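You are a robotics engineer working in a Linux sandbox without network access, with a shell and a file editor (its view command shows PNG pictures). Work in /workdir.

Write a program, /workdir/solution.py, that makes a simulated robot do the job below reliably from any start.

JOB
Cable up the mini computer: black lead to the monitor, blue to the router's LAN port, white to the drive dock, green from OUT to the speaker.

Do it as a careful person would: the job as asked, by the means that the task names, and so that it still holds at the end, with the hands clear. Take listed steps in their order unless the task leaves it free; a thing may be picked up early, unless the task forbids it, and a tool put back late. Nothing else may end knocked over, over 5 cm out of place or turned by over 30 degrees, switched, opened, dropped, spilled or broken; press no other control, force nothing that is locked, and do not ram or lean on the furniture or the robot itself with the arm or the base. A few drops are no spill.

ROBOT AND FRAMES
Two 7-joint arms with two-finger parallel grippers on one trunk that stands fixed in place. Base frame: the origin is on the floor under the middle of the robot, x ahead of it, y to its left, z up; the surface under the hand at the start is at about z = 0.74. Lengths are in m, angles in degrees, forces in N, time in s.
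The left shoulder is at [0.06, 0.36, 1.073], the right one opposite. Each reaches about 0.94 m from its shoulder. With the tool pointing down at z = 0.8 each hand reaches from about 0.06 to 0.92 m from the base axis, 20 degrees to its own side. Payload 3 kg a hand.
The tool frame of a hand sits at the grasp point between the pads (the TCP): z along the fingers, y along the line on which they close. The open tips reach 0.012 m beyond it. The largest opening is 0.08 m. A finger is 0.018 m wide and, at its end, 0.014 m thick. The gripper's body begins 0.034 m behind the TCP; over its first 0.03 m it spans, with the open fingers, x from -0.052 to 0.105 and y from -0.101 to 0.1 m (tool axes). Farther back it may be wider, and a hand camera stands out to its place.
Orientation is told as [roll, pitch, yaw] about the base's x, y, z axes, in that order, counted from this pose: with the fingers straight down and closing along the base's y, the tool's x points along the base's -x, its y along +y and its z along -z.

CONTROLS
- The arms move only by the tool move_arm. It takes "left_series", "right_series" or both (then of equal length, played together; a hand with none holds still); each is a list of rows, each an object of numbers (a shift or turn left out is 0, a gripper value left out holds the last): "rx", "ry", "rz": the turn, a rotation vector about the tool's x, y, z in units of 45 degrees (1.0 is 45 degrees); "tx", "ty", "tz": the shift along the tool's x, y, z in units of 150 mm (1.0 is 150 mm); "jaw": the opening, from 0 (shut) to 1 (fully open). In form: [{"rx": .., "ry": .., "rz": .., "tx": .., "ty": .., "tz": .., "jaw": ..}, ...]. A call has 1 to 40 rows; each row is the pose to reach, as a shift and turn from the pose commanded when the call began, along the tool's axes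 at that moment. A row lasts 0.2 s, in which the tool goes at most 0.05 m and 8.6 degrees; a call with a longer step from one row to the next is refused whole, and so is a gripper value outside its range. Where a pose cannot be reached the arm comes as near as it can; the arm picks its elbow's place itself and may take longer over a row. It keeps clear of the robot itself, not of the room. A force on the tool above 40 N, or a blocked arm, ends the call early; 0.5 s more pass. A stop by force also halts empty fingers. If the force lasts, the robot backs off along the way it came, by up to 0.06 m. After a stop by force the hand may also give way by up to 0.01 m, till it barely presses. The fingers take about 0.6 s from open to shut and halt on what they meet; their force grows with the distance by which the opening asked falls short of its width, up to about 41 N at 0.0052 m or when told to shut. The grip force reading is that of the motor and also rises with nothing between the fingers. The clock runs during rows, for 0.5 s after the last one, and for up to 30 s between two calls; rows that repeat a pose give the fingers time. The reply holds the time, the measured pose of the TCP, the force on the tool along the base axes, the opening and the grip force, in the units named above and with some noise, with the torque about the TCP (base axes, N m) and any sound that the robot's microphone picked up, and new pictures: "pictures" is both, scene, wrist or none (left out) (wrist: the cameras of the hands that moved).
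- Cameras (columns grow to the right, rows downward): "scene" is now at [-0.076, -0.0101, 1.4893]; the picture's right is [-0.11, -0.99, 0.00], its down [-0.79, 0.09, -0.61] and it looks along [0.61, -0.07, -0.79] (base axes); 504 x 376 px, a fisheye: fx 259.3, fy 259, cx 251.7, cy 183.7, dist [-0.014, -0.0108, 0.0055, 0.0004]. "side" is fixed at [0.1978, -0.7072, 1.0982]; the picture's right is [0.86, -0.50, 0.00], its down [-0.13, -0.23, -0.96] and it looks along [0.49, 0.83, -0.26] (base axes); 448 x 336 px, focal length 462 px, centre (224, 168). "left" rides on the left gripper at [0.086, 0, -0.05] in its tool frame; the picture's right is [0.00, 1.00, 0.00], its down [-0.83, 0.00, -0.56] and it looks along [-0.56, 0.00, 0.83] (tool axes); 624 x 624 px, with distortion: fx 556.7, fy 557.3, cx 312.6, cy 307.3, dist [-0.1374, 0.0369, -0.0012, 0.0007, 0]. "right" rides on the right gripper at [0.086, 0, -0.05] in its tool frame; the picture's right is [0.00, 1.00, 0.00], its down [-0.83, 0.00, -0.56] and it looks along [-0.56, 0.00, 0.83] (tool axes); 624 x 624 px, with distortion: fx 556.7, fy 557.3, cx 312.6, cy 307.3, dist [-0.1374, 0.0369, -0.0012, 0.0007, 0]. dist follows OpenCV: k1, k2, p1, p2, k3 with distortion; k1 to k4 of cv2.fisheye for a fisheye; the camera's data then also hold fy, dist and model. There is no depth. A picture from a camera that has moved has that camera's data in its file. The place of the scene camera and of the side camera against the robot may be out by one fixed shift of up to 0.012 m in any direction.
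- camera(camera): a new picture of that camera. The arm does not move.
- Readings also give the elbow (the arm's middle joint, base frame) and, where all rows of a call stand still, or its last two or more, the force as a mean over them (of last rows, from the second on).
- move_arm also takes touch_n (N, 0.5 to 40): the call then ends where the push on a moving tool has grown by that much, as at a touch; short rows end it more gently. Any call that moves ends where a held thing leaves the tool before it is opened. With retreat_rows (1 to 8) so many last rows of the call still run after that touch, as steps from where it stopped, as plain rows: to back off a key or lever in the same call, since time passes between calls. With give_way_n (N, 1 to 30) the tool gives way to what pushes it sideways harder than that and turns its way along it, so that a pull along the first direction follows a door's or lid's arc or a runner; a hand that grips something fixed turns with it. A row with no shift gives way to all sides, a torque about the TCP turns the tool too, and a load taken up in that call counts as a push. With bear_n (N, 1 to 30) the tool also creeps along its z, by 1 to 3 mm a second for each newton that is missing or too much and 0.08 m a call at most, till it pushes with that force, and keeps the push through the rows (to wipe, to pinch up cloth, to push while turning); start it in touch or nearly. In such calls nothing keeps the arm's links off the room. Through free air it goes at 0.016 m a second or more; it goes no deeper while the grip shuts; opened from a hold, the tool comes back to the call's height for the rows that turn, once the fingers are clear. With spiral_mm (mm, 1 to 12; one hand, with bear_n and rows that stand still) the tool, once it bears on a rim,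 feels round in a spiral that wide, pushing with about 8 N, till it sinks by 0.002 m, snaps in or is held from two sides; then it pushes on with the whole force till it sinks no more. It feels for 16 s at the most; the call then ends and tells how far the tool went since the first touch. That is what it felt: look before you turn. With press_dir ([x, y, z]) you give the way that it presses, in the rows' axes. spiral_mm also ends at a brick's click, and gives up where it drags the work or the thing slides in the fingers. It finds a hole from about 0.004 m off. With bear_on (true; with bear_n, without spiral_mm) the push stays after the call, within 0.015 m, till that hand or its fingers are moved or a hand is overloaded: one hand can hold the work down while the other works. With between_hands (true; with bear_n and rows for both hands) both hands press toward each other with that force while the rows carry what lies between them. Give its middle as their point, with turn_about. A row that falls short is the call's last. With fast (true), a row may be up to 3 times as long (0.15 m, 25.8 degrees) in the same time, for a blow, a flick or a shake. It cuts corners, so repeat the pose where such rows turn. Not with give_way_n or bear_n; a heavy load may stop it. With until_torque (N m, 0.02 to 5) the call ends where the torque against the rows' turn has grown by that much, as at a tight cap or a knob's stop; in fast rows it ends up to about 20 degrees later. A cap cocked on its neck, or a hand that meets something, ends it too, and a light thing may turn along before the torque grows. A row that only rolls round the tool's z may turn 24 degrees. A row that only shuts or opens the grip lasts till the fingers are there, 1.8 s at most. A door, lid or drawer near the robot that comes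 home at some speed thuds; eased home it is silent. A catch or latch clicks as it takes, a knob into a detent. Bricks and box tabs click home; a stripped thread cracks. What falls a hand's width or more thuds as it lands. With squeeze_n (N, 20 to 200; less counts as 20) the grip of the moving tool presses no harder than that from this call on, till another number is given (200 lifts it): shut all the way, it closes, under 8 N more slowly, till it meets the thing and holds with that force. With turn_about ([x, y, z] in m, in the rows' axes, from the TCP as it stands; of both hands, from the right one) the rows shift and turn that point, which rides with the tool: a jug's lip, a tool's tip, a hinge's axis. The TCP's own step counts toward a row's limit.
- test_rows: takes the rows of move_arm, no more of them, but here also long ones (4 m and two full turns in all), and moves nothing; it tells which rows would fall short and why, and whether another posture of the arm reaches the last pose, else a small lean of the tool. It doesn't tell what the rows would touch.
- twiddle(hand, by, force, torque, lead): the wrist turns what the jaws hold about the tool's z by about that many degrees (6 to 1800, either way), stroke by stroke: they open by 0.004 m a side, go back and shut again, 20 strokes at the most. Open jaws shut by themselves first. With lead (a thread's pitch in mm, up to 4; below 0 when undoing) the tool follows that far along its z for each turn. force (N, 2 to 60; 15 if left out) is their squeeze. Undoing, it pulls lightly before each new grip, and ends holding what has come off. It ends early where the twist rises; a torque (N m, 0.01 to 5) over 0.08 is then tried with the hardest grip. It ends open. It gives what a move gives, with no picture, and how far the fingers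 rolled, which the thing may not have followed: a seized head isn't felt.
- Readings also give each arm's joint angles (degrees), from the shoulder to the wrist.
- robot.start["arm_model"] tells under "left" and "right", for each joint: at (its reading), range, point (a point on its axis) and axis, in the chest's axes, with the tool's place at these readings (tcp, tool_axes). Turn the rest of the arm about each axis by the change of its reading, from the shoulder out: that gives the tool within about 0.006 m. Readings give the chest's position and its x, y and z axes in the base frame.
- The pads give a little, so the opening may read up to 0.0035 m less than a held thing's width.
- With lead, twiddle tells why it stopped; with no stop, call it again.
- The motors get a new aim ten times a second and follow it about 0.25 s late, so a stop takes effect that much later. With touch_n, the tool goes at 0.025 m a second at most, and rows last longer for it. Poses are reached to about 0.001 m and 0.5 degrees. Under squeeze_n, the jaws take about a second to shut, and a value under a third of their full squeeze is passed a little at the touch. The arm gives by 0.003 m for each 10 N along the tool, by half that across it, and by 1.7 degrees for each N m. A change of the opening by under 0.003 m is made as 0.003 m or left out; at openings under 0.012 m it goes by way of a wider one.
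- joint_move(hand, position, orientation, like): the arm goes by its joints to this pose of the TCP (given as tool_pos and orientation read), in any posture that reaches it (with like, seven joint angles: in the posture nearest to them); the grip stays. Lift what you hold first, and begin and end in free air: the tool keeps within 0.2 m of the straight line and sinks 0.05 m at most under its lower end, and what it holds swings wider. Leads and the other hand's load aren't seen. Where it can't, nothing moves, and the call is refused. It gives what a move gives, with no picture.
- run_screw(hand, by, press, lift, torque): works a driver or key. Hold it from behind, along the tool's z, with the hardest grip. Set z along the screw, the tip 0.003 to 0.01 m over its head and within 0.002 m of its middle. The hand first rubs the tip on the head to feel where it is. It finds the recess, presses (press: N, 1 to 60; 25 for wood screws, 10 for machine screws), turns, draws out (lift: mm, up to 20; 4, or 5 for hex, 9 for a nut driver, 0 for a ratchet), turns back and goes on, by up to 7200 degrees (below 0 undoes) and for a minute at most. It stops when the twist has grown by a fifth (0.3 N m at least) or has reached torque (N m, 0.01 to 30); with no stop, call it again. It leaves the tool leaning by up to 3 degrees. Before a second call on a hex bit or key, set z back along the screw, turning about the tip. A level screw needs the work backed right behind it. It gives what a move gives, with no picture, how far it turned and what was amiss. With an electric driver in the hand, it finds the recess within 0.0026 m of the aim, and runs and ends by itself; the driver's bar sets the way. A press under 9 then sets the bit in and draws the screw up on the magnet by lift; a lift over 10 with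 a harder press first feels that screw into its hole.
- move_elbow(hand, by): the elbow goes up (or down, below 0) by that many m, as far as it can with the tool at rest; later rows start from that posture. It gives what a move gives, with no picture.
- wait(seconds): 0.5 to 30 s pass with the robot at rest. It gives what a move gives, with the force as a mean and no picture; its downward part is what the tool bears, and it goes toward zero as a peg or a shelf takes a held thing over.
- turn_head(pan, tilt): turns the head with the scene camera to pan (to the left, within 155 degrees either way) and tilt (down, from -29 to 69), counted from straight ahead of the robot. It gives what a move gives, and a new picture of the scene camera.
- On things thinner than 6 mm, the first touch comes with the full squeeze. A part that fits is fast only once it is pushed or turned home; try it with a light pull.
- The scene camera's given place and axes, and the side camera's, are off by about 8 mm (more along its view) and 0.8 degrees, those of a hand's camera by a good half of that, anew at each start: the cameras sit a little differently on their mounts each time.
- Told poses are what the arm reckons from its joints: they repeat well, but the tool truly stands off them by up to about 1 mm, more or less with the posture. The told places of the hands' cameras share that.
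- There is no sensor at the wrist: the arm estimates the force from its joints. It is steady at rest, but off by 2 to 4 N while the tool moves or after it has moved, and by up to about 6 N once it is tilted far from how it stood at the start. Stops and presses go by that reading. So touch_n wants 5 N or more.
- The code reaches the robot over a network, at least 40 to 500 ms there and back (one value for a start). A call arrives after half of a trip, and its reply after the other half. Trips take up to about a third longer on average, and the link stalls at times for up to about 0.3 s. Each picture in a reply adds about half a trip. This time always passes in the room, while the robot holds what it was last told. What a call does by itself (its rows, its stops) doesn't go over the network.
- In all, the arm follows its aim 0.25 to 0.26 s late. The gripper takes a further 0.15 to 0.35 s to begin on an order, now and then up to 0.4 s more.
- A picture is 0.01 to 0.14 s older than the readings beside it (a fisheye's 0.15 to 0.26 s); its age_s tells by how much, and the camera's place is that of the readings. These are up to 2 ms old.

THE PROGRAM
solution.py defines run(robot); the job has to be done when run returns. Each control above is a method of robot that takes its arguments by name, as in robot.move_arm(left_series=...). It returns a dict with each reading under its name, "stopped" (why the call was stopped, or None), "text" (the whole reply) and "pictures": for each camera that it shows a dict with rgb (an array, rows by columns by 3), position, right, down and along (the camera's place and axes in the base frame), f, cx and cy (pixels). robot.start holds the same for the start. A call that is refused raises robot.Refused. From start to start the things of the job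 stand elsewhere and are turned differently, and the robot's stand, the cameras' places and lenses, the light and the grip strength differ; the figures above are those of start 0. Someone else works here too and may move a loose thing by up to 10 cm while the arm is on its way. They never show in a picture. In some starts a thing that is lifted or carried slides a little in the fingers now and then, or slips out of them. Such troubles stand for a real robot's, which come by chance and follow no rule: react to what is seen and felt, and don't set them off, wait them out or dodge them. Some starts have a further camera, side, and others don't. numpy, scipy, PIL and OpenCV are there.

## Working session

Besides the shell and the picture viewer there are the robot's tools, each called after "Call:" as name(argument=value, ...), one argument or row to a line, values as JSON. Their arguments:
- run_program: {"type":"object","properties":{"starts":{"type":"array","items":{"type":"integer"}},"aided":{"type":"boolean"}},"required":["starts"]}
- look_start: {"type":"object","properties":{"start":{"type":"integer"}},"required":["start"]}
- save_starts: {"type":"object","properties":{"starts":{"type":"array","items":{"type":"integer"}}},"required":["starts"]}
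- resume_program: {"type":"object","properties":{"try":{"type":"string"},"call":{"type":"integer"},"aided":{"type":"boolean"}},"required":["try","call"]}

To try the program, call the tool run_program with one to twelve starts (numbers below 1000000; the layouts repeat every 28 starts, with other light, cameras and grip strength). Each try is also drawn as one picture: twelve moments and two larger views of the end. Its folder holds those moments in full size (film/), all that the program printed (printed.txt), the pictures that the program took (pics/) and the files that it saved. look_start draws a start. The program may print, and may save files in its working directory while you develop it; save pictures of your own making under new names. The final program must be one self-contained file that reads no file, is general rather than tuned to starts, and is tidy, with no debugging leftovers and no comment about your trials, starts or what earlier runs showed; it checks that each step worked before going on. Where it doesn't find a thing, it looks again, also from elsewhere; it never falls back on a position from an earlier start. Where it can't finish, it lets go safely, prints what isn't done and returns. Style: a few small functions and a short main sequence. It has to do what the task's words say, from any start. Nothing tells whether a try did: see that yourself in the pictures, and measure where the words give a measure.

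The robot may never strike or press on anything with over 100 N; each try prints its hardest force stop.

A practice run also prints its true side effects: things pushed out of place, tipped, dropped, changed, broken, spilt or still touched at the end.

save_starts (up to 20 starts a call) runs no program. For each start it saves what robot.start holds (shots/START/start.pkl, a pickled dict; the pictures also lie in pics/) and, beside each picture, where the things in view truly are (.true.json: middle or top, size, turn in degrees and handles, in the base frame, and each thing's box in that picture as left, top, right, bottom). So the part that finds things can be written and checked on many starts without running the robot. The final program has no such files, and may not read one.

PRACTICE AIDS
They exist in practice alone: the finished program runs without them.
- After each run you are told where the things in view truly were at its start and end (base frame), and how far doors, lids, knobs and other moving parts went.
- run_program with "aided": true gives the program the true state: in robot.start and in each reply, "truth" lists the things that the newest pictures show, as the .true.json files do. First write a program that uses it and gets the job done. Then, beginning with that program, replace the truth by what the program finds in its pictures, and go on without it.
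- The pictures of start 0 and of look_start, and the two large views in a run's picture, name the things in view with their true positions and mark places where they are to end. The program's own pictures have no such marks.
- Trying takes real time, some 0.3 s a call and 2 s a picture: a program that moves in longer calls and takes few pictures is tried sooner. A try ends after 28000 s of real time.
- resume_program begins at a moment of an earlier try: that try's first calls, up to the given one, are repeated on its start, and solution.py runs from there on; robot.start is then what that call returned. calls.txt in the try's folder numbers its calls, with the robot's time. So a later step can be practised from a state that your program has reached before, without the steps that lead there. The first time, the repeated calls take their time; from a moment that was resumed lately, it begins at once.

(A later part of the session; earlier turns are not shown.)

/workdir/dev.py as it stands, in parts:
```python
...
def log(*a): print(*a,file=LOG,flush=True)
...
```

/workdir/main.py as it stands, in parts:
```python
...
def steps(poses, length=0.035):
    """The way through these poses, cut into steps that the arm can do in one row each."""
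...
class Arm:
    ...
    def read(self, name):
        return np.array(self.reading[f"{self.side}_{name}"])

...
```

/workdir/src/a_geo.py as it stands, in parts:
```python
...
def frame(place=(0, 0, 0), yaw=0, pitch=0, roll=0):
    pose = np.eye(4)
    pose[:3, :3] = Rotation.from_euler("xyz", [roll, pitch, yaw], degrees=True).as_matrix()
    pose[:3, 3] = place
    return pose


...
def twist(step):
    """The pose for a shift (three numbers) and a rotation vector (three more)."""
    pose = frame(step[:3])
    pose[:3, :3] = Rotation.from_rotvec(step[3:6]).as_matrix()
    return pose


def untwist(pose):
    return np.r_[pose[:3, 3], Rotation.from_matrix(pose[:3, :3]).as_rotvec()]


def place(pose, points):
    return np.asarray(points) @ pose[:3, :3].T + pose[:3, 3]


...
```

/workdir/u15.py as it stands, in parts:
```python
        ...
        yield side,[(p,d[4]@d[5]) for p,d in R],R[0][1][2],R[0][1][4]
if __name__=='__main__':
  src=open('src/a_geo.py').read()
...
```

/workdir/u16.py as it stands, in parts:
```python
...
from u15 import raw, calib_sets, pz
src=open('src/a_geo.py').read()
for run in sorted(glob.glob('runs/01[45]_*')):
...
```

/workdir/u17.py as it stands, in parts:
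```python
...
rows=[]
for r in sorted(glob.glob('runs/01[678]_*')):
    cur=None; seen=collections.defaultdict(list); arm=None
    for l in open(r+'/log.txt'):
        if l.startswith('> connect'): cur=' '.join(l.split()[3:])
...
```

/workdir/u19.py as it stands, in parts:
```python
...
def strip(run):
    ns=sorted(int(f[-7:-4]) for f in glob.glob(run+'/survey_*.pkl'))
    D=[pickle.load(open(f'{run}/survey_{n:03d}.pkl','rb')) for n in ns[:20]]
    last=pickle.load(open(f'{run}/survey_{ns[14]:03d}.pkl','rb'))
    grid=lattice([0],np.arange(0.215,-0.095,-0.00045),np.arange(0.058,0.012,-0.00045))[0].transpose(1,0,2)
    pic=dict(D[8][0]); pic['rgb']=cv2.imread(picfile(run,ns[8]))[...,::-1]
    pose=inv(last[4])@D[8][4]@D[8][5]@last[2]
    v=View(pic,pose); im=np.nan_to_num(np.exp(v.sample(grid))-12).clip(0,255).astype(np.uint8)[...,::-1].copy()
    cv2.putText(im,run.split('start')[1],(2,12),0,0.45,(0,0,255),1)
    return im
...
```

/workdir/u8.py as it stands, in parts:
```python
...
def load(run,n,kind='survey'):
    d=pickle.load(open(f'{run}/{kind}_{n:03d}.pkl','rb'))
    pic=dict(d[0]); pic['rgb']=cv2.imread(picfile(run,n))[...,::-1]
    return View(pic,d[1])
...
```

View /workdir/runs/021_start1018/film.png

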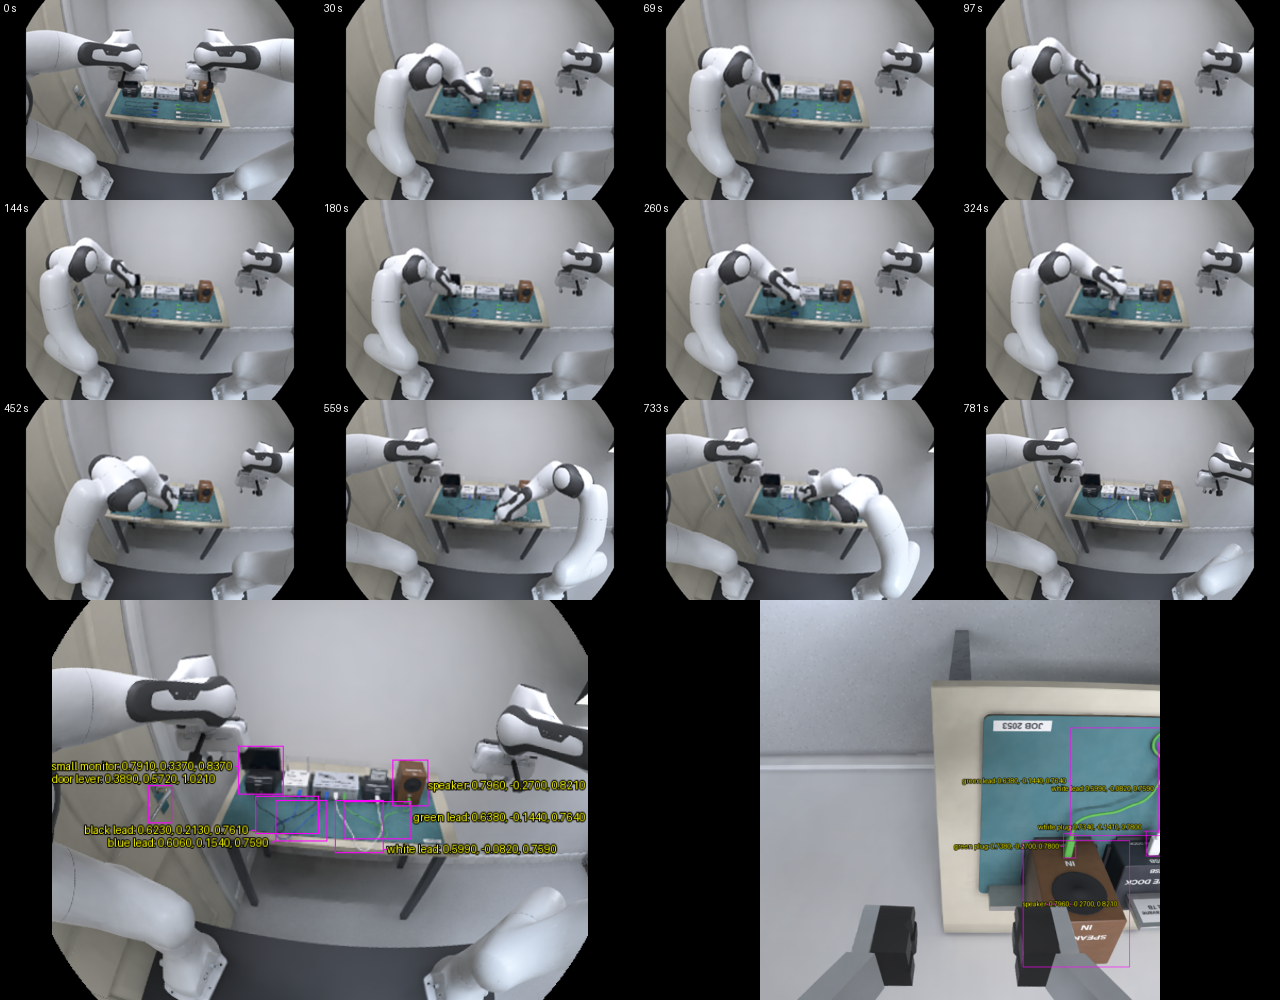

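```bash
cd /workdir && grep -h blocked runs/021_start1020/log.txt | cut -c1-330; cat > u20.py <<'E'
import re,glob,pickle,sys,json
exec(open('src/a_geo.py').read())
np.set_printoptions(precision=0,suppress=True,linewidth=200)
def fk(M,q):
    T=np.eye(4); pts=[]
    for a0,a,p,ax in zip(M['at'],q,M['point'],M['axis']):
        R=twist(np.r_[0,0,0,np.radians(a-a0)*np.array(ax)])
        pts.append(place(T,p)); T=T@frame(p)@R@frame(-np.array(p))
    E=frame(M['tcp']); E[:3,:3]=np.array(M['tool_axes']).T
    return frame((0,0,1.073))@T@E,np.array(pts)+(0,0,1.073)
S=pickle.load(open('shots/10/start.pkl','rb'))['arm_model']
def wall(st):
    for f in glob.glob(f'shots/{st%28}/pics/*.true.json'):
        d=json.load(open(f)); T=d if isinstance(d,list) else d.get('things',d)
        for t in T:
            if t['name']=='door lever': return t['pivot'][1]
    return np.nan
def postures(run):
    fs=sorted(glob.glob(run+'/survey_*.pkl')); B=pickle.load(open(fs[-1],'rb'))[4]
    out=[]; prev={'l':np.array([0,0,60.]),'r':np.array([0,0,60.])}; ctx=''
    for l in open(run+'/log.txt'):
        if l.startswith('> '): ctx=l[2:].strip()
        m=re.match(r'   #(\d+) t=\d+ ([lr]) \d+ \((.*?)\).* j \[(.*?)\]',l)
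        if not m or int(m[1])<30: continue
        v=np.array(m[3].replace('|','').split(),float); j=np.array(m[4].split(),float)
        P=B@frame(v[:3]/1000,v[5],v[4],v[3])@np.diag([-1.,1,-1,1]); M=S['left' if m[2]=='l' else 'right']
        Q=lambda x:[j[0],x[0],j[1],j[2],x[1],x[2],j[3]]
        f=lambda x:untwist(inv(fk(M,Q(x))[0])@P)*[1,1,1,.3,.3,.3]
        r=least_squares(f,prev[m[2]])
        if norm(r.fun)>0.03: r=min((least_squares(f,np.array([20,a,b])) for a in (-100,0,100) for b in (-10,40)),key=lambda r:r.cost)
        prev[m[2]]=r.x
        out.append((int(m[1]),m[2],np.array(Q(r.x)),fk(M,Q(r.x))[1],P,ctx,norm(r.fun)))
    return out
if __name__=='__main__':
    from multiprocessing import Pool
    runs=sorted(glob.glob('runs/01[678]_*')+glob.glob('runs/02[01]_*'))
    R=dict(zip(runs,Pool(8).map(postures,runs))); pickle.dump(R,open('postures.pkl','wb'))
    for r,o in R.items():
        w=wall(int(r.split('start')[1])); L=[p for p in o if p[1]=='l']; Rr=[p for p in o if p[1]=='r']
        a=max(L,key=lambda p:p[3][3,1]); b=min(Rr,key=lambda p:p[3][3,1]); c=max(o,key=lambda p:abs(p[2][4]))
        print(r[5:],'wall %.3f'%w,'L elbow %.3f #%d'%(a[3][3,1],a[0]),a[2],'R elbow %.3f'%b[3][3,1],'| max j5 %.0f min j6 %.0f'%(c[2][4],min(p[2][5] for p in o)),c[1],c[5])
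E
nproc; time python3 u20.py
```

```text
   #136 t=244 l 14 (-328.1 309.8 349.0 | 0.0 -1.0 6.2) F [0.3 1.9 2.2] gap 16.0  stopped in row 14 (left hand): the arm was blocked (forearm on something outside); the commanded pose is now the measured one ['the left forearm leant on something, up to 48 N'] j [ 30 -24 139  12]
   #137 t=245 l 2 (-351.6 309.0 347.9 | 0.1 -1.0 6.2) F [0.5 0.8 2.3] gap 16.0  stopped in row 2 (left hand): the arm was blocked; the commanded pose is now the measured one ['the left forearm leant on something, up to 21 N'] j [ 29 -23 143  14]
2
016_start18 wall 0.652 L elbow 0.436 #44 [-20.  40.  11. 111.   6.   2. -21.] R elbow -0.478 | max j5 39 min j6 -1 l insert left router LAN
016_start2 wall nan L elbow 0.398 #219 [ 19. -24. -15. 138.  -7.  65.   8.] R elbow -0.431 | max j5 52 min j6 -8 r insert right speaker
017_start103 wall nan L elbow 0.409 #312 [ 24. -24. -19. 138.  -9.  66.  10.] R elbow -0.428 | max j5 58 min j6 -9 r insert right speaker
017_start209 wall 0.702 L elbow 0.452 #86 [-31.  42.  36. 123.   8.   7. -82.] R elbow -0.458 | max j5 50 min j6 -7 l insert left computer VIDEO
017_start306 wall nan L elbow 0.413 #171 [ 25. -25. -20. 139.  -9.  65.  10.] R elbow -0.438 | max j5 64 min j6 -18 r insert right speaker
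017_start414 wall 0.652 L elbow 0.408 #45 [-14.  34.   8. 123.  19.  -5. -26.] R elbow -0.499 | max j5 65 min j6 -6 r insert right speaker
017_start525 wall 0.602 L elbow 0.402 #218 [ 20. -25. -16. 139.  -7.  65.   9.] R elbow -0.436 | max j5 59 min j6 -10 r insert right speaker
017_start610 wall 0.652 L elbow 0.401 #45 [-12.  34.   7. 123.  21.  -5. -26.] R elbow -0.491 | max j5 63 min j6 -6 r insert right speaker
018_start1000 wall 0.552 L elbow 0.437 #254 [ 65. -19. -51. 140. -21.  49.  27.] R elbow -0.437 | max j5 75 min j6 -20 r insert right speaker
018_start1001 wall 0.602 L elbow 0.474 #104 [ 47. -31. -39. 138. -20.  68.  20.] R elbow -0.428 | max j5 60 min j6 -10 r insert right speaker
018_start1011 wall 0.702 L elbow 0.481 #192 [ 49. -32. -41. 138. -22.  68.  21.] R elbow -0.458 | max j5 34 min j6 -8 l insert left computer NET
018_start1012 wall 0.602 L elbow 0.436 #241 [ 33. -27. -28. 139. -14.  66.  14.] R elbow -0.423 | max j5 50 min j6 -9 r insert right speaker
018_start1013 wall 0.602 L elbow 0.465 #290 [ 44. -30. -37. 138. -19.  68.  18.] R elbow -0.422 | max j5 53 min j6 -13 r insert right speaker
018_start1014 wall nan L elbow 0.446 #154 [ 38. -28. -32. 138. -15.  67.  16.] R elbow -0.434 | max j5 56 min j6 -10 r insert right speaker
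018_start1015 wall 0.652 L elbow 0.462 #154 [ 43. -29. -36. 138. -18.  67.  18.] R elbow -0.455 | max j5 58 min j6 -4 r insert right speaker
018_start1016 wall 0.602 L elbow 0.440 #136 [ 36. -27. -29. 138. -14.  67.  15.] R elbow -0.396 | max j5 56 min j6 -16 r insert right speaker
020_start2003 wall nan L elbow 0.406 #299 [ 23. -24. -18. 138.  -8.  66.   9.] R elbow -0.426 | max j5 57 min j6 -11 r insert right speaker
020_start2010 wall 0.652 L elbow 0.404 #45 [-13.  34.   8. 123.  18.  -5. -24.] R elbow -0.407 | max j5 36 min j6 -6 r insert right speaker
020_start2017 wall 0.602 L elbow 0.416 #47 [-16.  38.  11. 116.  -9.  -1.  -7.] R elbow -0.424 | max j5 53 min j6 -9 r insert right speaker
020_start2024 wall 0.602 L elbow 0.394 #170 [ 17. -24. -13. 139.  -5.  65.   7.] R elbow -0.418 | max j5 59 min j6 -11 r insert right speaker
020_start2031 wall nan L elbow 0.410 #316 [ 24. -25. -19. 138.  -9.  66.  10.] R elbow -0.429 | max j5 54 min j6 -12 r insert right speaker
020_start2038 wall 0.652 L elbow 0.404 #45 [-13.  34.   8. 123.  19.  -5. -24.] R elbow -0.410 | max j5 54 min j6 -6 r insert right speaker
021_start1011 wall 0.702 L elbow 0.480 #206 [ 49. -32. -40. 138. -22.  69.  21.] R elbow -0.456 | max j5 38 min j6 -9 l insert left computer NET
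021_start1014 wall nan L elbow 0.441 #115 [ 36. -27. -30. 138. -15.  67.  15.] R elbow -0.424 | max j5 50 min j6 -12 r insert right speaker
021_start1017 wall nan L elbow 0.478 #190 [ 48. -32. -40. 138. -21.  68.  21.] R elbow -0.412 | max j5 38 min j6 -6 r insert right speaker
021_start1018 wall 0.552 L elbow 0.434 #279 [ 45. -23. -32. 137. -13.  65.  20.] R elbow -0.453 | max j5 165 min j6 -33 r recover right
021_start1019 wall 0.602 L elbow 0.458 #392 [ 42. -29. -35. 138. -18.  67.  18.] R elbow -0.531 | max j5 64 min j6 -17 l insert left computer VIDEO
021_start1020 wall 0.552 L elbow 0.433 #137 [ 29. -30. -23. 143. -13.  65.  14.] R elbow -0.425 | max j5 56 min j6 -14 r insert right speaker
021_start1021 wall 0.702 L elbow 0.509 #72 [-42.  41.  27. 120. -13.   0. -16.] R elbow -0.471 | max j5 39 min j6 -8 l insert left router LAN
021_start1022 wall 0.602 L elbow 0.441 #304 [ 36. -27. -30. 138. -14.  67.  15.] R elbow -0.405 | max j5 45 min j6 -8 l take left black
real	0m52.715s
user	1m35.923s
sys	0m0.334s
```

```bash
cd /workdir && cat > u21.py <<'E'
from u20 import *
R=pickle.load(open('postures.pkl','rb'))
def swivel(p):
    s,e,w=p[3][1],p[3][3],p[3][4]; a=(w-s)/norm(w-s); side=np.cross((0,0,1),a); side/=norm(side); up=np.cross(a,side)
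    return np.degrees(np.arctan2((e-s)@side,(e-s)@up))
def show(r,a,b):
    print(r)
    for p in R['runs/'+r]:
        if a<=p[0]<=b:
            ang=Rotation.from_matrix((p[4]@np.diag([-1.,1,-1,1]))[:3,:3]).as_euler('xyz',degrees=True)
            print('  #%d'%p[0],p[1],p[2],'sw %4.0f'%swivel(p),'ey %.3f'%p[3][3,1],p[4][:3,3]*1000,ang,p[5][:22])
if __name__=='__main__':
    for a in sys.argv[1:]:
        r,i,j=a.split(':'); show(r,int(i),int(j))
E
python3 u21.py 021_start1018:345:370 020_start2017:222:245; python3 u21.py 020_start2017:30:170 | awk 'NR%2==0' | cut -c1-130
```

```text
021_start1018
  #345 r [ 13.  35.  12. 108.   1.  35. -67.] sw   -7 ey -0.288 [643. -77. 836.] [ 0. -8. 90.] connect green speaker
  #347 r [ -7.  42.  32. 113.  22.  19. -96.] sw  -21 ey -0.349 [642. -75. 809.] [ -5. -30.  92.] take right green
  #348 r [ -7.  43.  32. 113.  23.  18. -97.] sw  -22 ey -0.349 [642. -75. 802.] [ -4. -30.  92.] take right green
  #349 r [ -6.  48.  31. 111.  22.  15. -98.] sw  -23 ey -0.347 [642. -75. 764.] [ -5. -30.  93.] take right green
  #350 r [ -6.  48.  31. 111.  22.  15. -98.] sw  -23 ey -0.347 [642. -75. 764.] [ -5. -30.  93.] take right green
  #351 r [ -8.  43.  33. 116.  22.  15. -97.] sw  -22 ey -0.352 [628. -75. 793.] [ -5. -30.  92.] take right green
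  #352 r [ 82.  54. -45. 115.  60.  10.  -4.] sw   36 ey -0.080 [619. -44. 803.] [ -5. -30.   3.] insert right speaker
  #353 r [ 16.  34.   5. 128.  59. -18. -43.] sw   -3 ey -0.285 [ 630. -269.  807.] [ -5. -30.   3.] insert right speaker
  #354 r [ 16.  32.  -1. 125.  57.  -8. -44.] sw    1 ey -0.296 [ 661. -300.  824.] [ -0. -28.   0.] insert right speaker
  #356 r [ 33.  34. -12. 124.  58.  -6. -35.] sw    7 ey -0.243 [ 660. -240.  825.] [  0. -28.   0.] insert right speaker
  #358 r [ 17.  35.   4. 129.  54. -19. -38.] sw   -2 ey -0.282 [ 631. -269.  800.] [ -5. -30.   2.] insert right speaker
  #359 r [ 54.  40. -43. 120.  40.  37. -18.] sw   26 ey -0.192 [ 620. -269.  805.] [-4.  0.  2.] insert right speaker
  #361 r [  5.  43.  14. 103. 107. -14. -98.] sw  -10 ey -0.316 [ 685. -271.  793.] [  2. -29.  -1.] insert right speaker
  #362 r [   1.   46.   20.  100.  107.  -19. -101.] sw  -14 ey -0.327 [ 693. -271.  793.] [  2. -29.  -1.] insert right speaker
  #363 r [   0.   46.   21.   99.  107.  -20. -103.] sw  -15 ey -0.330 [ 696. -271.  793.] [  2. -29.  -0.] insert right speaker
  #364 r [  -6.   53.   29.   90.  110.  -26. -112.] sw  -23 ey -0.351 [ 718. -271.  793.] [  2. -29.  -0.] insert right speaker
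  #365 r [  -5.   51.   27.   92.  107.  -23. -108.] sw  -21 ey -0.348 [ 717. -271.  793.] [  2. -30.  -0.] insert right speaker
  #366 r [  -5.   51.   27.   92.  108.  -24. -109.] sw  -21 ey -0.348 [ 717. -271.  793.] [  2. -30.  -0.] insert right speaker
  #367 r [  -5.   51.   27.   92.  107.  -24. -108.] sw  -21 ey -0.348 [ 716. -271.  793.] [  2. -30.  -0.] insert right speaker
  #368 r [  -8.   42.   30.  101.  111.  -24. -109.] sw  -20 ey -0.356 [ 691. -271.  843.] [  2. -30.  -0.] insert right speaker
  #369 r [  -2.   37.   18.   95.  155.  -33. -150.] sw  -11 ey -0.343 [ 636. -271.  869.] [  1. -18.  -0.] insert right speaker
  #370 r [   0.   34.   13.   97.  163.  -33. -157.] sw   -7 ey -0.341 [ 624. -281.  885.] [  1. -18.  -0.] recover right
020_start2017
  #222 r [ -5.  47.  33. 108.  10.  14. -78.] sw  -24 ey -0.339 [666. -37. 810.] [ -6. -30.  86.] take right green
  #223 r [ -5.  48.  33. 108.   9.  13. -78.] sw  -24 ey -0.340 [666. -37. 803.] [ -6. -30.  86.] take right green
  #224 r [ -4.  53.  32. 106.   8.  10. -79.] sw  -26 ey -0.337 [666. -38. 764.] [ -6. -30.  86.] take right green
  #225 r [ -4.  53.  32. 106.   8.  10. -79.] sw  -26 ey -0.337 [666. -38. 764.] [ -6. -30.  86.] take right green
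  #226 r [ -5.  47.  33. 111.   8.  10. -77.] sw  -24 ey -0.340 [651. -36. 794.] [ -6. -30.  86.] take right green
  #227 r [ 83.  62. -50. 105.  44.  19.  22.] sw   44 ey -0.066 [647.  -3. 804.] [ -6. -30.  -4.] insert right speaker
  #228 r [ 51.  38. -27. 129.  49.  -7. -12.] sw   17 ey -0.187 [ 629. -229.  806.] [ -6. -30.  -4.] insert right speaker
  #229 r [ 36.  33. -18. 127.  46.  -5. -17.] sw   10 ey -0.240 [ 657. -262.  824.] [  0. -28.  -7.] insert right speaker
  #231 r [ 48.  37. -26. 123.  45.  -1.  -9.] sw   16 ey -0.198 [ 663. -203.  824.] [  0. -28.  -6.] insert right speaker
  #233 r [ 50.  39. -25. 129.  47.  -9. -10.] sw   16 ey -0.186 [ 631. -228.  801.] [ -6. -29.  -4.] insert right speaker
  #234 r [ 57.  40. -42. 118.  36.  38.  -4.] sw   26 ey -0.180 [ 620. -227.  806.] [-5. -0. -4.] insert right speaker
  #236 r [ 44.  44. -25. 118.  49.  -3. -15.] sw   18 ey -0.195 [ 687. -235.  793.] [ -4. -30.  -5.] insert right speaker
  #237 r [ 46.  46. -27. 116.  49.  -1. -13.] sw   20 ey -0.186 [ 694. -235.  793.] [ -5. -29.  -5.] insert right speaker
  #238 r [ 44.  46. -25. 115.  50.  -3. -15.] sw   19 ey -0.191 [ 699. -236.  793.] [ -4. -30.  -4.] insert right speaker
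  #239 r [ 45.  49. -28. 111.  52.   1. -16.] sw   21 ey -0.185 [ 716. -238.  793.] [ -4. -30.  -4.] insert right speaker
  #240 r [ 45.  48. -27. 112.  53.  -0. -17.] sw   21 ey -0.185 [ 716. -238.  793.] [ -4. -30.  -4.] insert right speaker
  #241 r [ 45.  49. -28. 111.  52.   1. -16.] sw   21 ey -0.185 [ 716. -238.  793.] [ -4. -30.  -4.] insert right speaker
  #242 r [ 45.  48. -28. 112.  52.   1. -17.] sw   21 ey -0.187 [ 715. -238.  793.] [ -4. -30.  -4.] insert right speaker
  #243 r [ 53.  41. -34. 120.  50.   2. -14.] sw   22 ey -0.182 [ 689. -235.  842.] [ -4. -30.  -4.] insert right speaker
  #244 r [ 48.  44. -50.  90.  36.  74.  -3.] sw   32 ey -0.211 [ 705. -240.  932.] [-0. 10. -7.] insert right speaker
  #31 l [  0.   9.  23. 116.  -3.  60.  17.] sw    4 ey 0.328 [ 583.  148. 1009.] [-0.  5. -6.] connect black monitor
  #35 l [-18.  42.  37. 104. -24.  43. -68.] sw   24 ey 0.393 [685. 172. 846.] [ -0.  -8. -97.] connect black monitor
  #38 l [-20.  49.  38. 105. -25.  31. -70.] sw   28 ey 0.408 [688. 152. 802.] [  4. -15. -98.] take left black
  #40 l [-19.  51.  36. 104. -26.  29. -69.] sw   28 ey 0.408 [688. 153. 780.] [  4. -15. -97.] take left black
  #42 l [-18.  53.  35. 103. -27.  28. -69.] sw   28 ey 0.406 [689. 152. 764.] [  4. -15. -98.] take left black
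  #44 l [-21.  48.  38. 108. -26.  29. -69.] sw   28 ey 0.413 [674. 155. 792.] [  4. -15. -98.] take left black
  #46 l [ -3.  36.   2. 115.  -9.  14.   0.] sw    1 ey 0.370 [708. 372. 805.] [  4. -15.  -8.] insert left monitor
  #49 l [ -5.  37.   6. 118.  -5.  -2.  -2.] sw    4 ey 0.374 [726. 341. 824.] [  0. -28.  -7.] insert left monitor
  #52 l [ 0. 44.  1. 92. -7. 59. -4.] sw    1 ey 0.359 [698. 373. 799.] [ 4. 15. -8.] insert left monitor
  #55 l [-2. 46.  1. 98. -7. 20. -2.] sw    1 ey 0.369 [778. 365. 793.] [  4. -15.  -8.] insert left monitor
  #57 l [-1. 49.  1. 92. -7. 24. -2.] sw    1 ey 0.364 [796. 362. 792.] [  4. -15.  -8.] insert left monitor
  #59 l [-1. 49.  1. 93. -6. 23. -2.] sw    1 ey 0.364 [794. 363. 791.] [  4. -15.  -8.] insert left monitor
  #61 l [ -2.  40.   1. 101.  -7.  23.  -2.] sw    1 ey 0.368 [774. 364. 843.] [  4. -15.  -8.] insert left monitor
  #64 l [ 10.   9.  12. 115.  -0.  61.  16.] sw    2 ey 0.320 [ 584.  148. 1010.] [-0.  5. -6.] connect black computer
  #68 l [ -4.  39.  22. 102. -14.  36. -33.] sw   14 ey 0.347 [707. 156. 846.] [  0.  -8. -57.] connect black computer
  #71 l [  0.  44.  18. 104. -18.  19. -30.] sw   13 ey 0.335 [720. 143. 802.] [  6. -15. -58.] take left black
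  #73 l [  1.  49.  16. 102. -19.  16. -30.] sw   12 ey 0.332 [719. 145. 764.] [  6. -15. -58.] take left black
  #75 l [ 30.  37. -10. 113. -13.  17.  27.] sw   -6 ey 0.244 [672. 133. 803.] [  6. -15.  -8.] insert left computer V
  #77 l [ 27.  38. -11. 116. -14.  -1.  27.] sw   -7 ey 0.257 [705. 156. 825.] [  0. -28.  -7.] insert left computer V
  #81 l [ 30.  39. -10. 110. -11.  19.  26.] sw   -6 ey 0.241 [681. 127. 801.] [  6. -15.  -8.] insert left computer V
  #84 l [26. 48. -7. 93. -9. 27. 22.] sw   -5 ey 0.242 [742. 121. 792.] [  7. -14.  -9.] insert left computer V
  #86 l [26. 50. -7. 90. -9. 29. 22.] sw   -5 ey 0.240 [754. 119. 793.] [  7. -14.  -9.] insert left computer V
  #88 l [25. 51. -6. 87. -9. 30. 21.] sw   -5 ey 0.242 [766. 118. 791.] [  6. -14.  -9.] insert left computer V
  #90 l [25. 52. -6. 86. -9. 31. 21.] sw   -5 ey 0.241 [766. 118. 793.] [  6. -14.  -9.] insert left computer V
  #92 l [19. 47.  0. 66.  2. 77. 12.] sw    0 ey 0.267 [742. 116. 941.] [ 0. 10. -6.] insert left computer V
  #96 l [ 18.  28.   2. 113.  -1.  39.  -1.] sw    1 ey 0.289 [637. 151. 858.] [ -0.   0. -21.] connect blue router LA
  #100 l [ -7.  39.  25. 111.  -0.  31. -84.] sw   15 ey 0.357 [655. 157. 808.] [  0. -15. -97.] take left blue
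  #102 l [ -5.  44.  22. 109.  -1.  28. -85.] sw   15 ey 0.353 [655. 156. 763.] [  0. -15. -97.] take left blue
  #104 l [ -6.  41.  23. 110.   0.  30. -85.] sw   15 ey 0.355 [656. 157. 792.] [  0. -15. -97.] take left blue
  #106 l [ 27.  37. -12. 114.  15.  16.  -2.] sw   -7 ey 0.259 [690. 203. 804.] [  0. -15.  -6.] insert left router LAN
  #109 l [ 31.  38. -12. 116.  19.  -1.  -2.] sw   -8 ey 0.241 [707. 169. 824.] [ -0. -28.  -7.] insert left router LAN
  #112 l [ 26.  45. -15.  92.  14.  60.  -1.] sw  -11 ey 0.256 [677. 204. 799.] [ 0. 15. -7.] insert left router LAN
  #115 l [ 27.  48. -14.  97.  18.  22.  -3.] sw  -11 ey 0.247 [757. 194. 791.] [  1. -16.  -6.] insert left router LAN
  #117 l [ 25.  50. -13.  92.  17.  25.  -3.] sw  -10 ey 0.253 [776. 193. 790.] [ -0. -15.  -7.] insert left router LAN
  #119 l [ 25.  50. -13.  92.  17.  25.  -3.] sw  -10 ey 0.252 [775. 193. 790.] [ -0. -15.  -7.] insert left router LAN
  #121 l [ 27.  41. -14. 100.  16.  25.  -3.] sw   -9 ey 0.256 [754. 195. 841.] [ -0. -15.  -7.] insert left router LAN
  #124 l [ 38.  10. -17. 115.   5.  61.  12.] sw   -3 ey 0.298 [ 584.  148. 1010.] [-0.  5. -6.] connect blue computer 
  #128 l [ 14.  23.   4. 126.  12.  28. -67.] sw    2 ey 0.307 [598. 173. 847.] [  0.  -8. -74.] connect blue computer 
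  #131 l [  9.  31.  11. 124.  21.  19. -76.] sw    6 ey 0.308 [608. 156. 801.] [ -0. -15. -75.] take left blue
  #133 l [  9.  37.  12. 122.  24.  14. -79.] sw    7 ey 0.303 [608. 155. 764.] [  1. -15. -75.] take left blue
  #135 l [ 44.  40. -22. 112.  27.  18.  -3.] sw  -14 ey 0.200 [671. 129. 802.] [  0. -15.  -7.] insert left computer N
  #137 l [ 44.  42. -20. 112.  32.   3.  -6.] sw  -13 ey 0.194 [701. 123. 824.] [ -0. -28.  -6.] insert left computer N
  #141 l [ 48.  44. -23. 107.  29.  19.  -1.] sw  -16 ey 0.178 [678.  95. 799.] [  0. -15.  -7.] insert left computer N
  #144 l [ 44.  53. -24.  92.  26.  26.   2.] sw  -19 ey 0.178 [737.  87. 791.] [  1. -16.  -7.] insert left computer N
  #146 l [ 43.  54. -24.  89.  26.  28.   2.] sw  -20 ey 0.180 [749.  87. 790.] [  1. -16.  -7.] insert left computer N
  #148 l [ 42.  56. -24.  85.  25.  29.   3.] sw  -20 ey 0.181 [763.  85. 790.] [  1. -16.  -7.] insert left computer N
  #150 l [ 42.  56. -24.  85.  26.  29.   3.] sw  -20 ey 0.181 [763.  85. 790.] [  1. -16.  -7.] insert left computer N
  #152 l [ 37.  50. -26.  65.  22.  80.   6.] sw  -20 ey 0.215 [732.  85. 941.] [ 0. 10. -7.] insert left computer N
  #157 l [ 16. -24. -13. 139.  -6.  65.   8.] sw    7 ey 0.394 [ 479.  341. 1099.] [-0. -0.  0.] connect white drive do
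  #160 r [ -2.  40.  32. 106. -23.  36. -42.] sw  -20 ey -0.325 [635. -38. 839.] [-0. -8. 83.] connect white drive do
  #163 r [ -4.  47.  34. 106. -23.  28. -44.] sw  -24 ey -0.333 [634. -24. 800.] [  0. -15.  83.] take right white
  #165 r [ -2.  51.  31. 104. -26.  24. -43.] sw  -24 ey -0.328 [635. -24. 761.] [ -0. -15.  83.] take right white
  #167 r [ 39.  43.  -8. 102. -10.  24.  49.] sw    5 ey -0.196 [655.  -5. 801.] [ -0. -15.  -7.] insert right drive doc
  #169 r [ 44.  37. -24. 119. -18.   3.  52.] sw   14 ey -0.210 [ 672. -133.  823.] [ -0. -28.  -7.] insert right drive doc
```

```bash
cd /workdir && cat > u22.py <<'E'
from u21 import *
def jac(M,q):
    T=np.eye(4); A=[];P=[]
    for a0,a,p,ax in zip(M['at'],q,M['point'],M['axis']):
        P.append(place(T,p)+(0,0,1.073)); A.append(T[:3,:3]@ax)
        T=T@frame(p)@twist(np.r_[0,0,0,np.radians(a-a0)*np.array(ax)])@frame(-np.array(p))
    E=frame(M['tcp']); E[:3,:3]=np.array(M['tool_axes']).T; E=frame((0,0,1.073))@T@E
    A=np.array(A);P=np.array(P)
    return E,np.r_[np.cross(A,E[:3,3]-P).T,A.T],P
def follow(M,q,poses,step=0.02):
    q=np.array(q,float); out=[]
    for G in steps([fk(M,q)[0],*poses],step)[1:]:
        for _ in range(3):
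            E,J,P=jac(M,q); e=np.r_[G[:3,3]-E[:3,3],Rotation.from_matrix(G[:3,:3]@E[:3,:3].T).as_rotvec()]
            q=q+np.degrees(J.T@np.linalg.solve(J@J.T+1e-5*np.eye(6),e))
        out.append((q.copy(),P))
    return out
if __name__=='__main__':
  for r,a,b in (('021_start1018',346,369),('020_start2017',222,244),('020_start2017',36,52),('020_start2017',134,157)):
    o=[p for p in R['runs/'+r] if a<=p[0]<=b]
    for p,n in zip(o,o[1:]):
        if p[1]!=n[1] or norm(n[2]-p[2])<12: continue
        M=S['left' if p[1]=='l' else 'right']
        q=follow(M,p[2],[n[4]])[-1][0]
        print(n[0],p[2],'->',n[2],'pred err',q-n[2])
E
python3 u22.py
```

```text
352 [ -8.  43.  33. 116.  22.  15. -97.] -> [ 82.  54. -45. 115.  60.  10.  -4.] pred err [-0.  0.  0. -0.  0.  0. -0.]
353 [ 82.  54. -45. 115.  60.  10.  -4.] -> [ 16.  34.   5. 128.  59. -18. -43.] pred err [-2.  0.  2. -1.  3. -1. -4.]
354 [ 16.  34.   5. 128.  59. -18. -43.] -> [ 16.  32.  -1. 125.  57.  -8. -44.] pred err [ 1.  0. -0. -0.  1.  0. -1.]
356 [ 16.  32.  -1. 125.  57.  -8. -44.] -> [ 33.  34. -12. 124.  58.  -6. -35.] pred err [ 0.  0. -1. -1. -0.  1.  0.]
358 [ 33.  34. -12. 124.  58.  -6. -35.] -> [ 17.  35.   4. 129.  54. -19. -38.] pred err [-1.  0.  2. -1.  2. -0. -2.]
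359 [ 17.  35.   4. 129.  54. -19. -38.] -> [ 54.  40. -43. 120.  40.  37. -18.] pred err [ 2.  1. -1. -0.  2.  1. -1.]
361 [ 54.  40. -43. 120.  40.  37. -18.] -> [  5.  43.  14. 103. 107. -14. -98.] pred err [ 16.  -3. -16.   8. -20.   8.  29.]
364 [   0.   46.   21.   99.  107.  -20. -103.] -> [  -6.   53.   29.   90.  110.  -26. -112.] pred err [-0. -0.  0.  0. -0.  0.  0.]
368 [  -5.   51.   27.   92.  107.  -24. -108.] -> [  -8.   42.   30.  101.  111.  -24. -109.] pred err [ 0.  0. -0. -0.  0. -0.  0.]
369 [  -8.   42.   30.  101.  111.  -24. -109.] -> [  -2.   37.   18.   95.  155.  -33. -150.] pred err [-18.   7.  28.   4. -31.  -7.  23.]
227 [ -5.  47.  33. 111.   8.  10. -77.] -> [ 83.  62. -50. 105.  44.  19.  22.] pred err [ 0.  0. -0. -0.  1.  0. -1.]
228 [ 83.  62. -50. 105.  44.  19.  22.] -> [ 51.  38. -27. 129.  49.  -7. -12.] pred err [-0.  1.  1. -0.  1. -1. -0.]
229 [ 51.  38. -27. 129.  49.  -7. -12.] -> [ 36.  33. -18. 127.  46.  -5. -17.] pred err [-1.  0.  1. -0.  0. -0. -0.]
231 [ 36.  33. -18. 127.  46.  -5. -17.] -> [ 48.  37. -26. 123.  45.  -1.  -9.] pred err [ 0.  0.  0. -0.  1. -1. -1.]
234 [ 50.  39. -25. 129.  47.  -9. -10.] -> [ 57.  40. -42. 118.  36.  38.  -4.] pred err [-0.  0. -0.  0.  1. -0. -1.]
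236 [ 57.  40. -42. 118.  36.  38.  -4.] -> [ 44.  44. -25. 118.  49.  -3. -15.] pred err [ 1.  1.  0. -1.  4. -1. -2.]
243 [ 45.  48. -28. 112.  52.   1. -17.] -> [ 53.  41. -34. 120.  50.   2. -14.] pred err [-0.  0. -1. -1.  0.  1. -1.]
244 [ 53.  41. -34. 120.  50.   2. -14.] -> [ 48.  44. -50.  90.  36.  74.  -3.] pred err [-2. -1.  3. -0. -3. -1.  1.]
45 [-21.  48.  38. 108. -26.  29. -69.] -> [ 27.  37.  -7. 113. -14.  17.  27.] pred err [-1. -0.  1. -0. -1.  0.  0.]
46 [ 27.  37.  -7. 113. -14.  17.  27.] -> [ -3.  36.   2. 115.  -9.  14.   0.] pred err [-1.  0. -0.  0. -1. -1.  0.]
47 [ -3.  36.   2. 115.  -9.  14.   0.] -> [-16.  38.  11. 116.  -9.  -1.  -7.] pred err [ 1. -0. -0.  0.  1. -0. -1.]
49 [-16.  38.  11. 116.  -9.  -1.  -7.] -> [ -5.  37.   6. 118.  -5.  -2.  -2.] pred err [-0. -0. -0.  0. -1. -0.  1.]
51 [ -5.  37.   6. 118.  -5.  -2.  -2.] -> [ -2.  37.   0. 115.  -8.  13.  -1.] pred err [ 0. -0.  0.  0.  1.  0. -1.]
52 [ -2.  37.   0. 115.  -8.  13.  -1.] -> [ 0. 44.  1. 92. -7. 59. -4.] pred err [-1.  0. -0. -0. -0.  0.  1.]
135 [  9.  32.  11. 123.  23.  18. -78.] -> [ 44.  40. -22. 112.  27.  18.  -3.] pred err [ 1.  0. -0.  0.  2. -1. -1.]
137 [ 48.  43. -23. 108.  29.  19.   0.] -> [ 44.  42. -20. 112.  32.   3.  -6.] pred err [-0. -0.  0.  0. -0. -0.  0.]
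139 [ 44.  42. -20. 112.  32.   3.  -6.] -> [ 53.  45. -25. 108.  31.   6.   2.] pred err [-0. -0. -0.  0.  0.  0. -1.]
141 [ 53.  45. -25. 108.  31.   6.   2.] -> [ 48.  44. -23. 107.  29.  19.  -1.] pred err [ 0. -0. -1.  0. -0.  1. -0.]
142 [ 48.  44. -23. 107.  29.  19.  -1.] -> [ 39.  51. -22.  84.  24.  65.   3.] pred err [ 1.  0. -1.  0.  0. -0. -0.]
144 [ 39.  51. -22.  84.  24.  65.   3.] -> [ 44.  53. -24.  92.  26.  26.   2.] pred err [ 0. -0. -0.  0.  0. -0.  0.]
151 [ 42.  56. -24.  85.  26.  29.   3.] -> [ 45.  47. -26.  94.  24.  30.   3.] pred err [ 1.  1. -0. -1.  1.  0.  0.]
152 [ 45.  47. -26.  94.  24.  30.   3.] -> [ 37.  50. -26.  65.  22.  80.   6.] pred err [-0. -0.  1. -0. -1. -0. -0.]
154 [ 37.  50. -26.  65.  22.  80.   6.] -> [ 60.  21. -28. 101.  14.  65.  21.] pred err [ 1.  0. -0. -0.  0.  0. -0.]
157 [ 60.  21. -28. 101.  14.  65.  21.] -> [ 16. -24. -13. 139.  -6.  65.   8.] pred err [ 29.  -6. -25.  -1. -14.   3.  12.]
```

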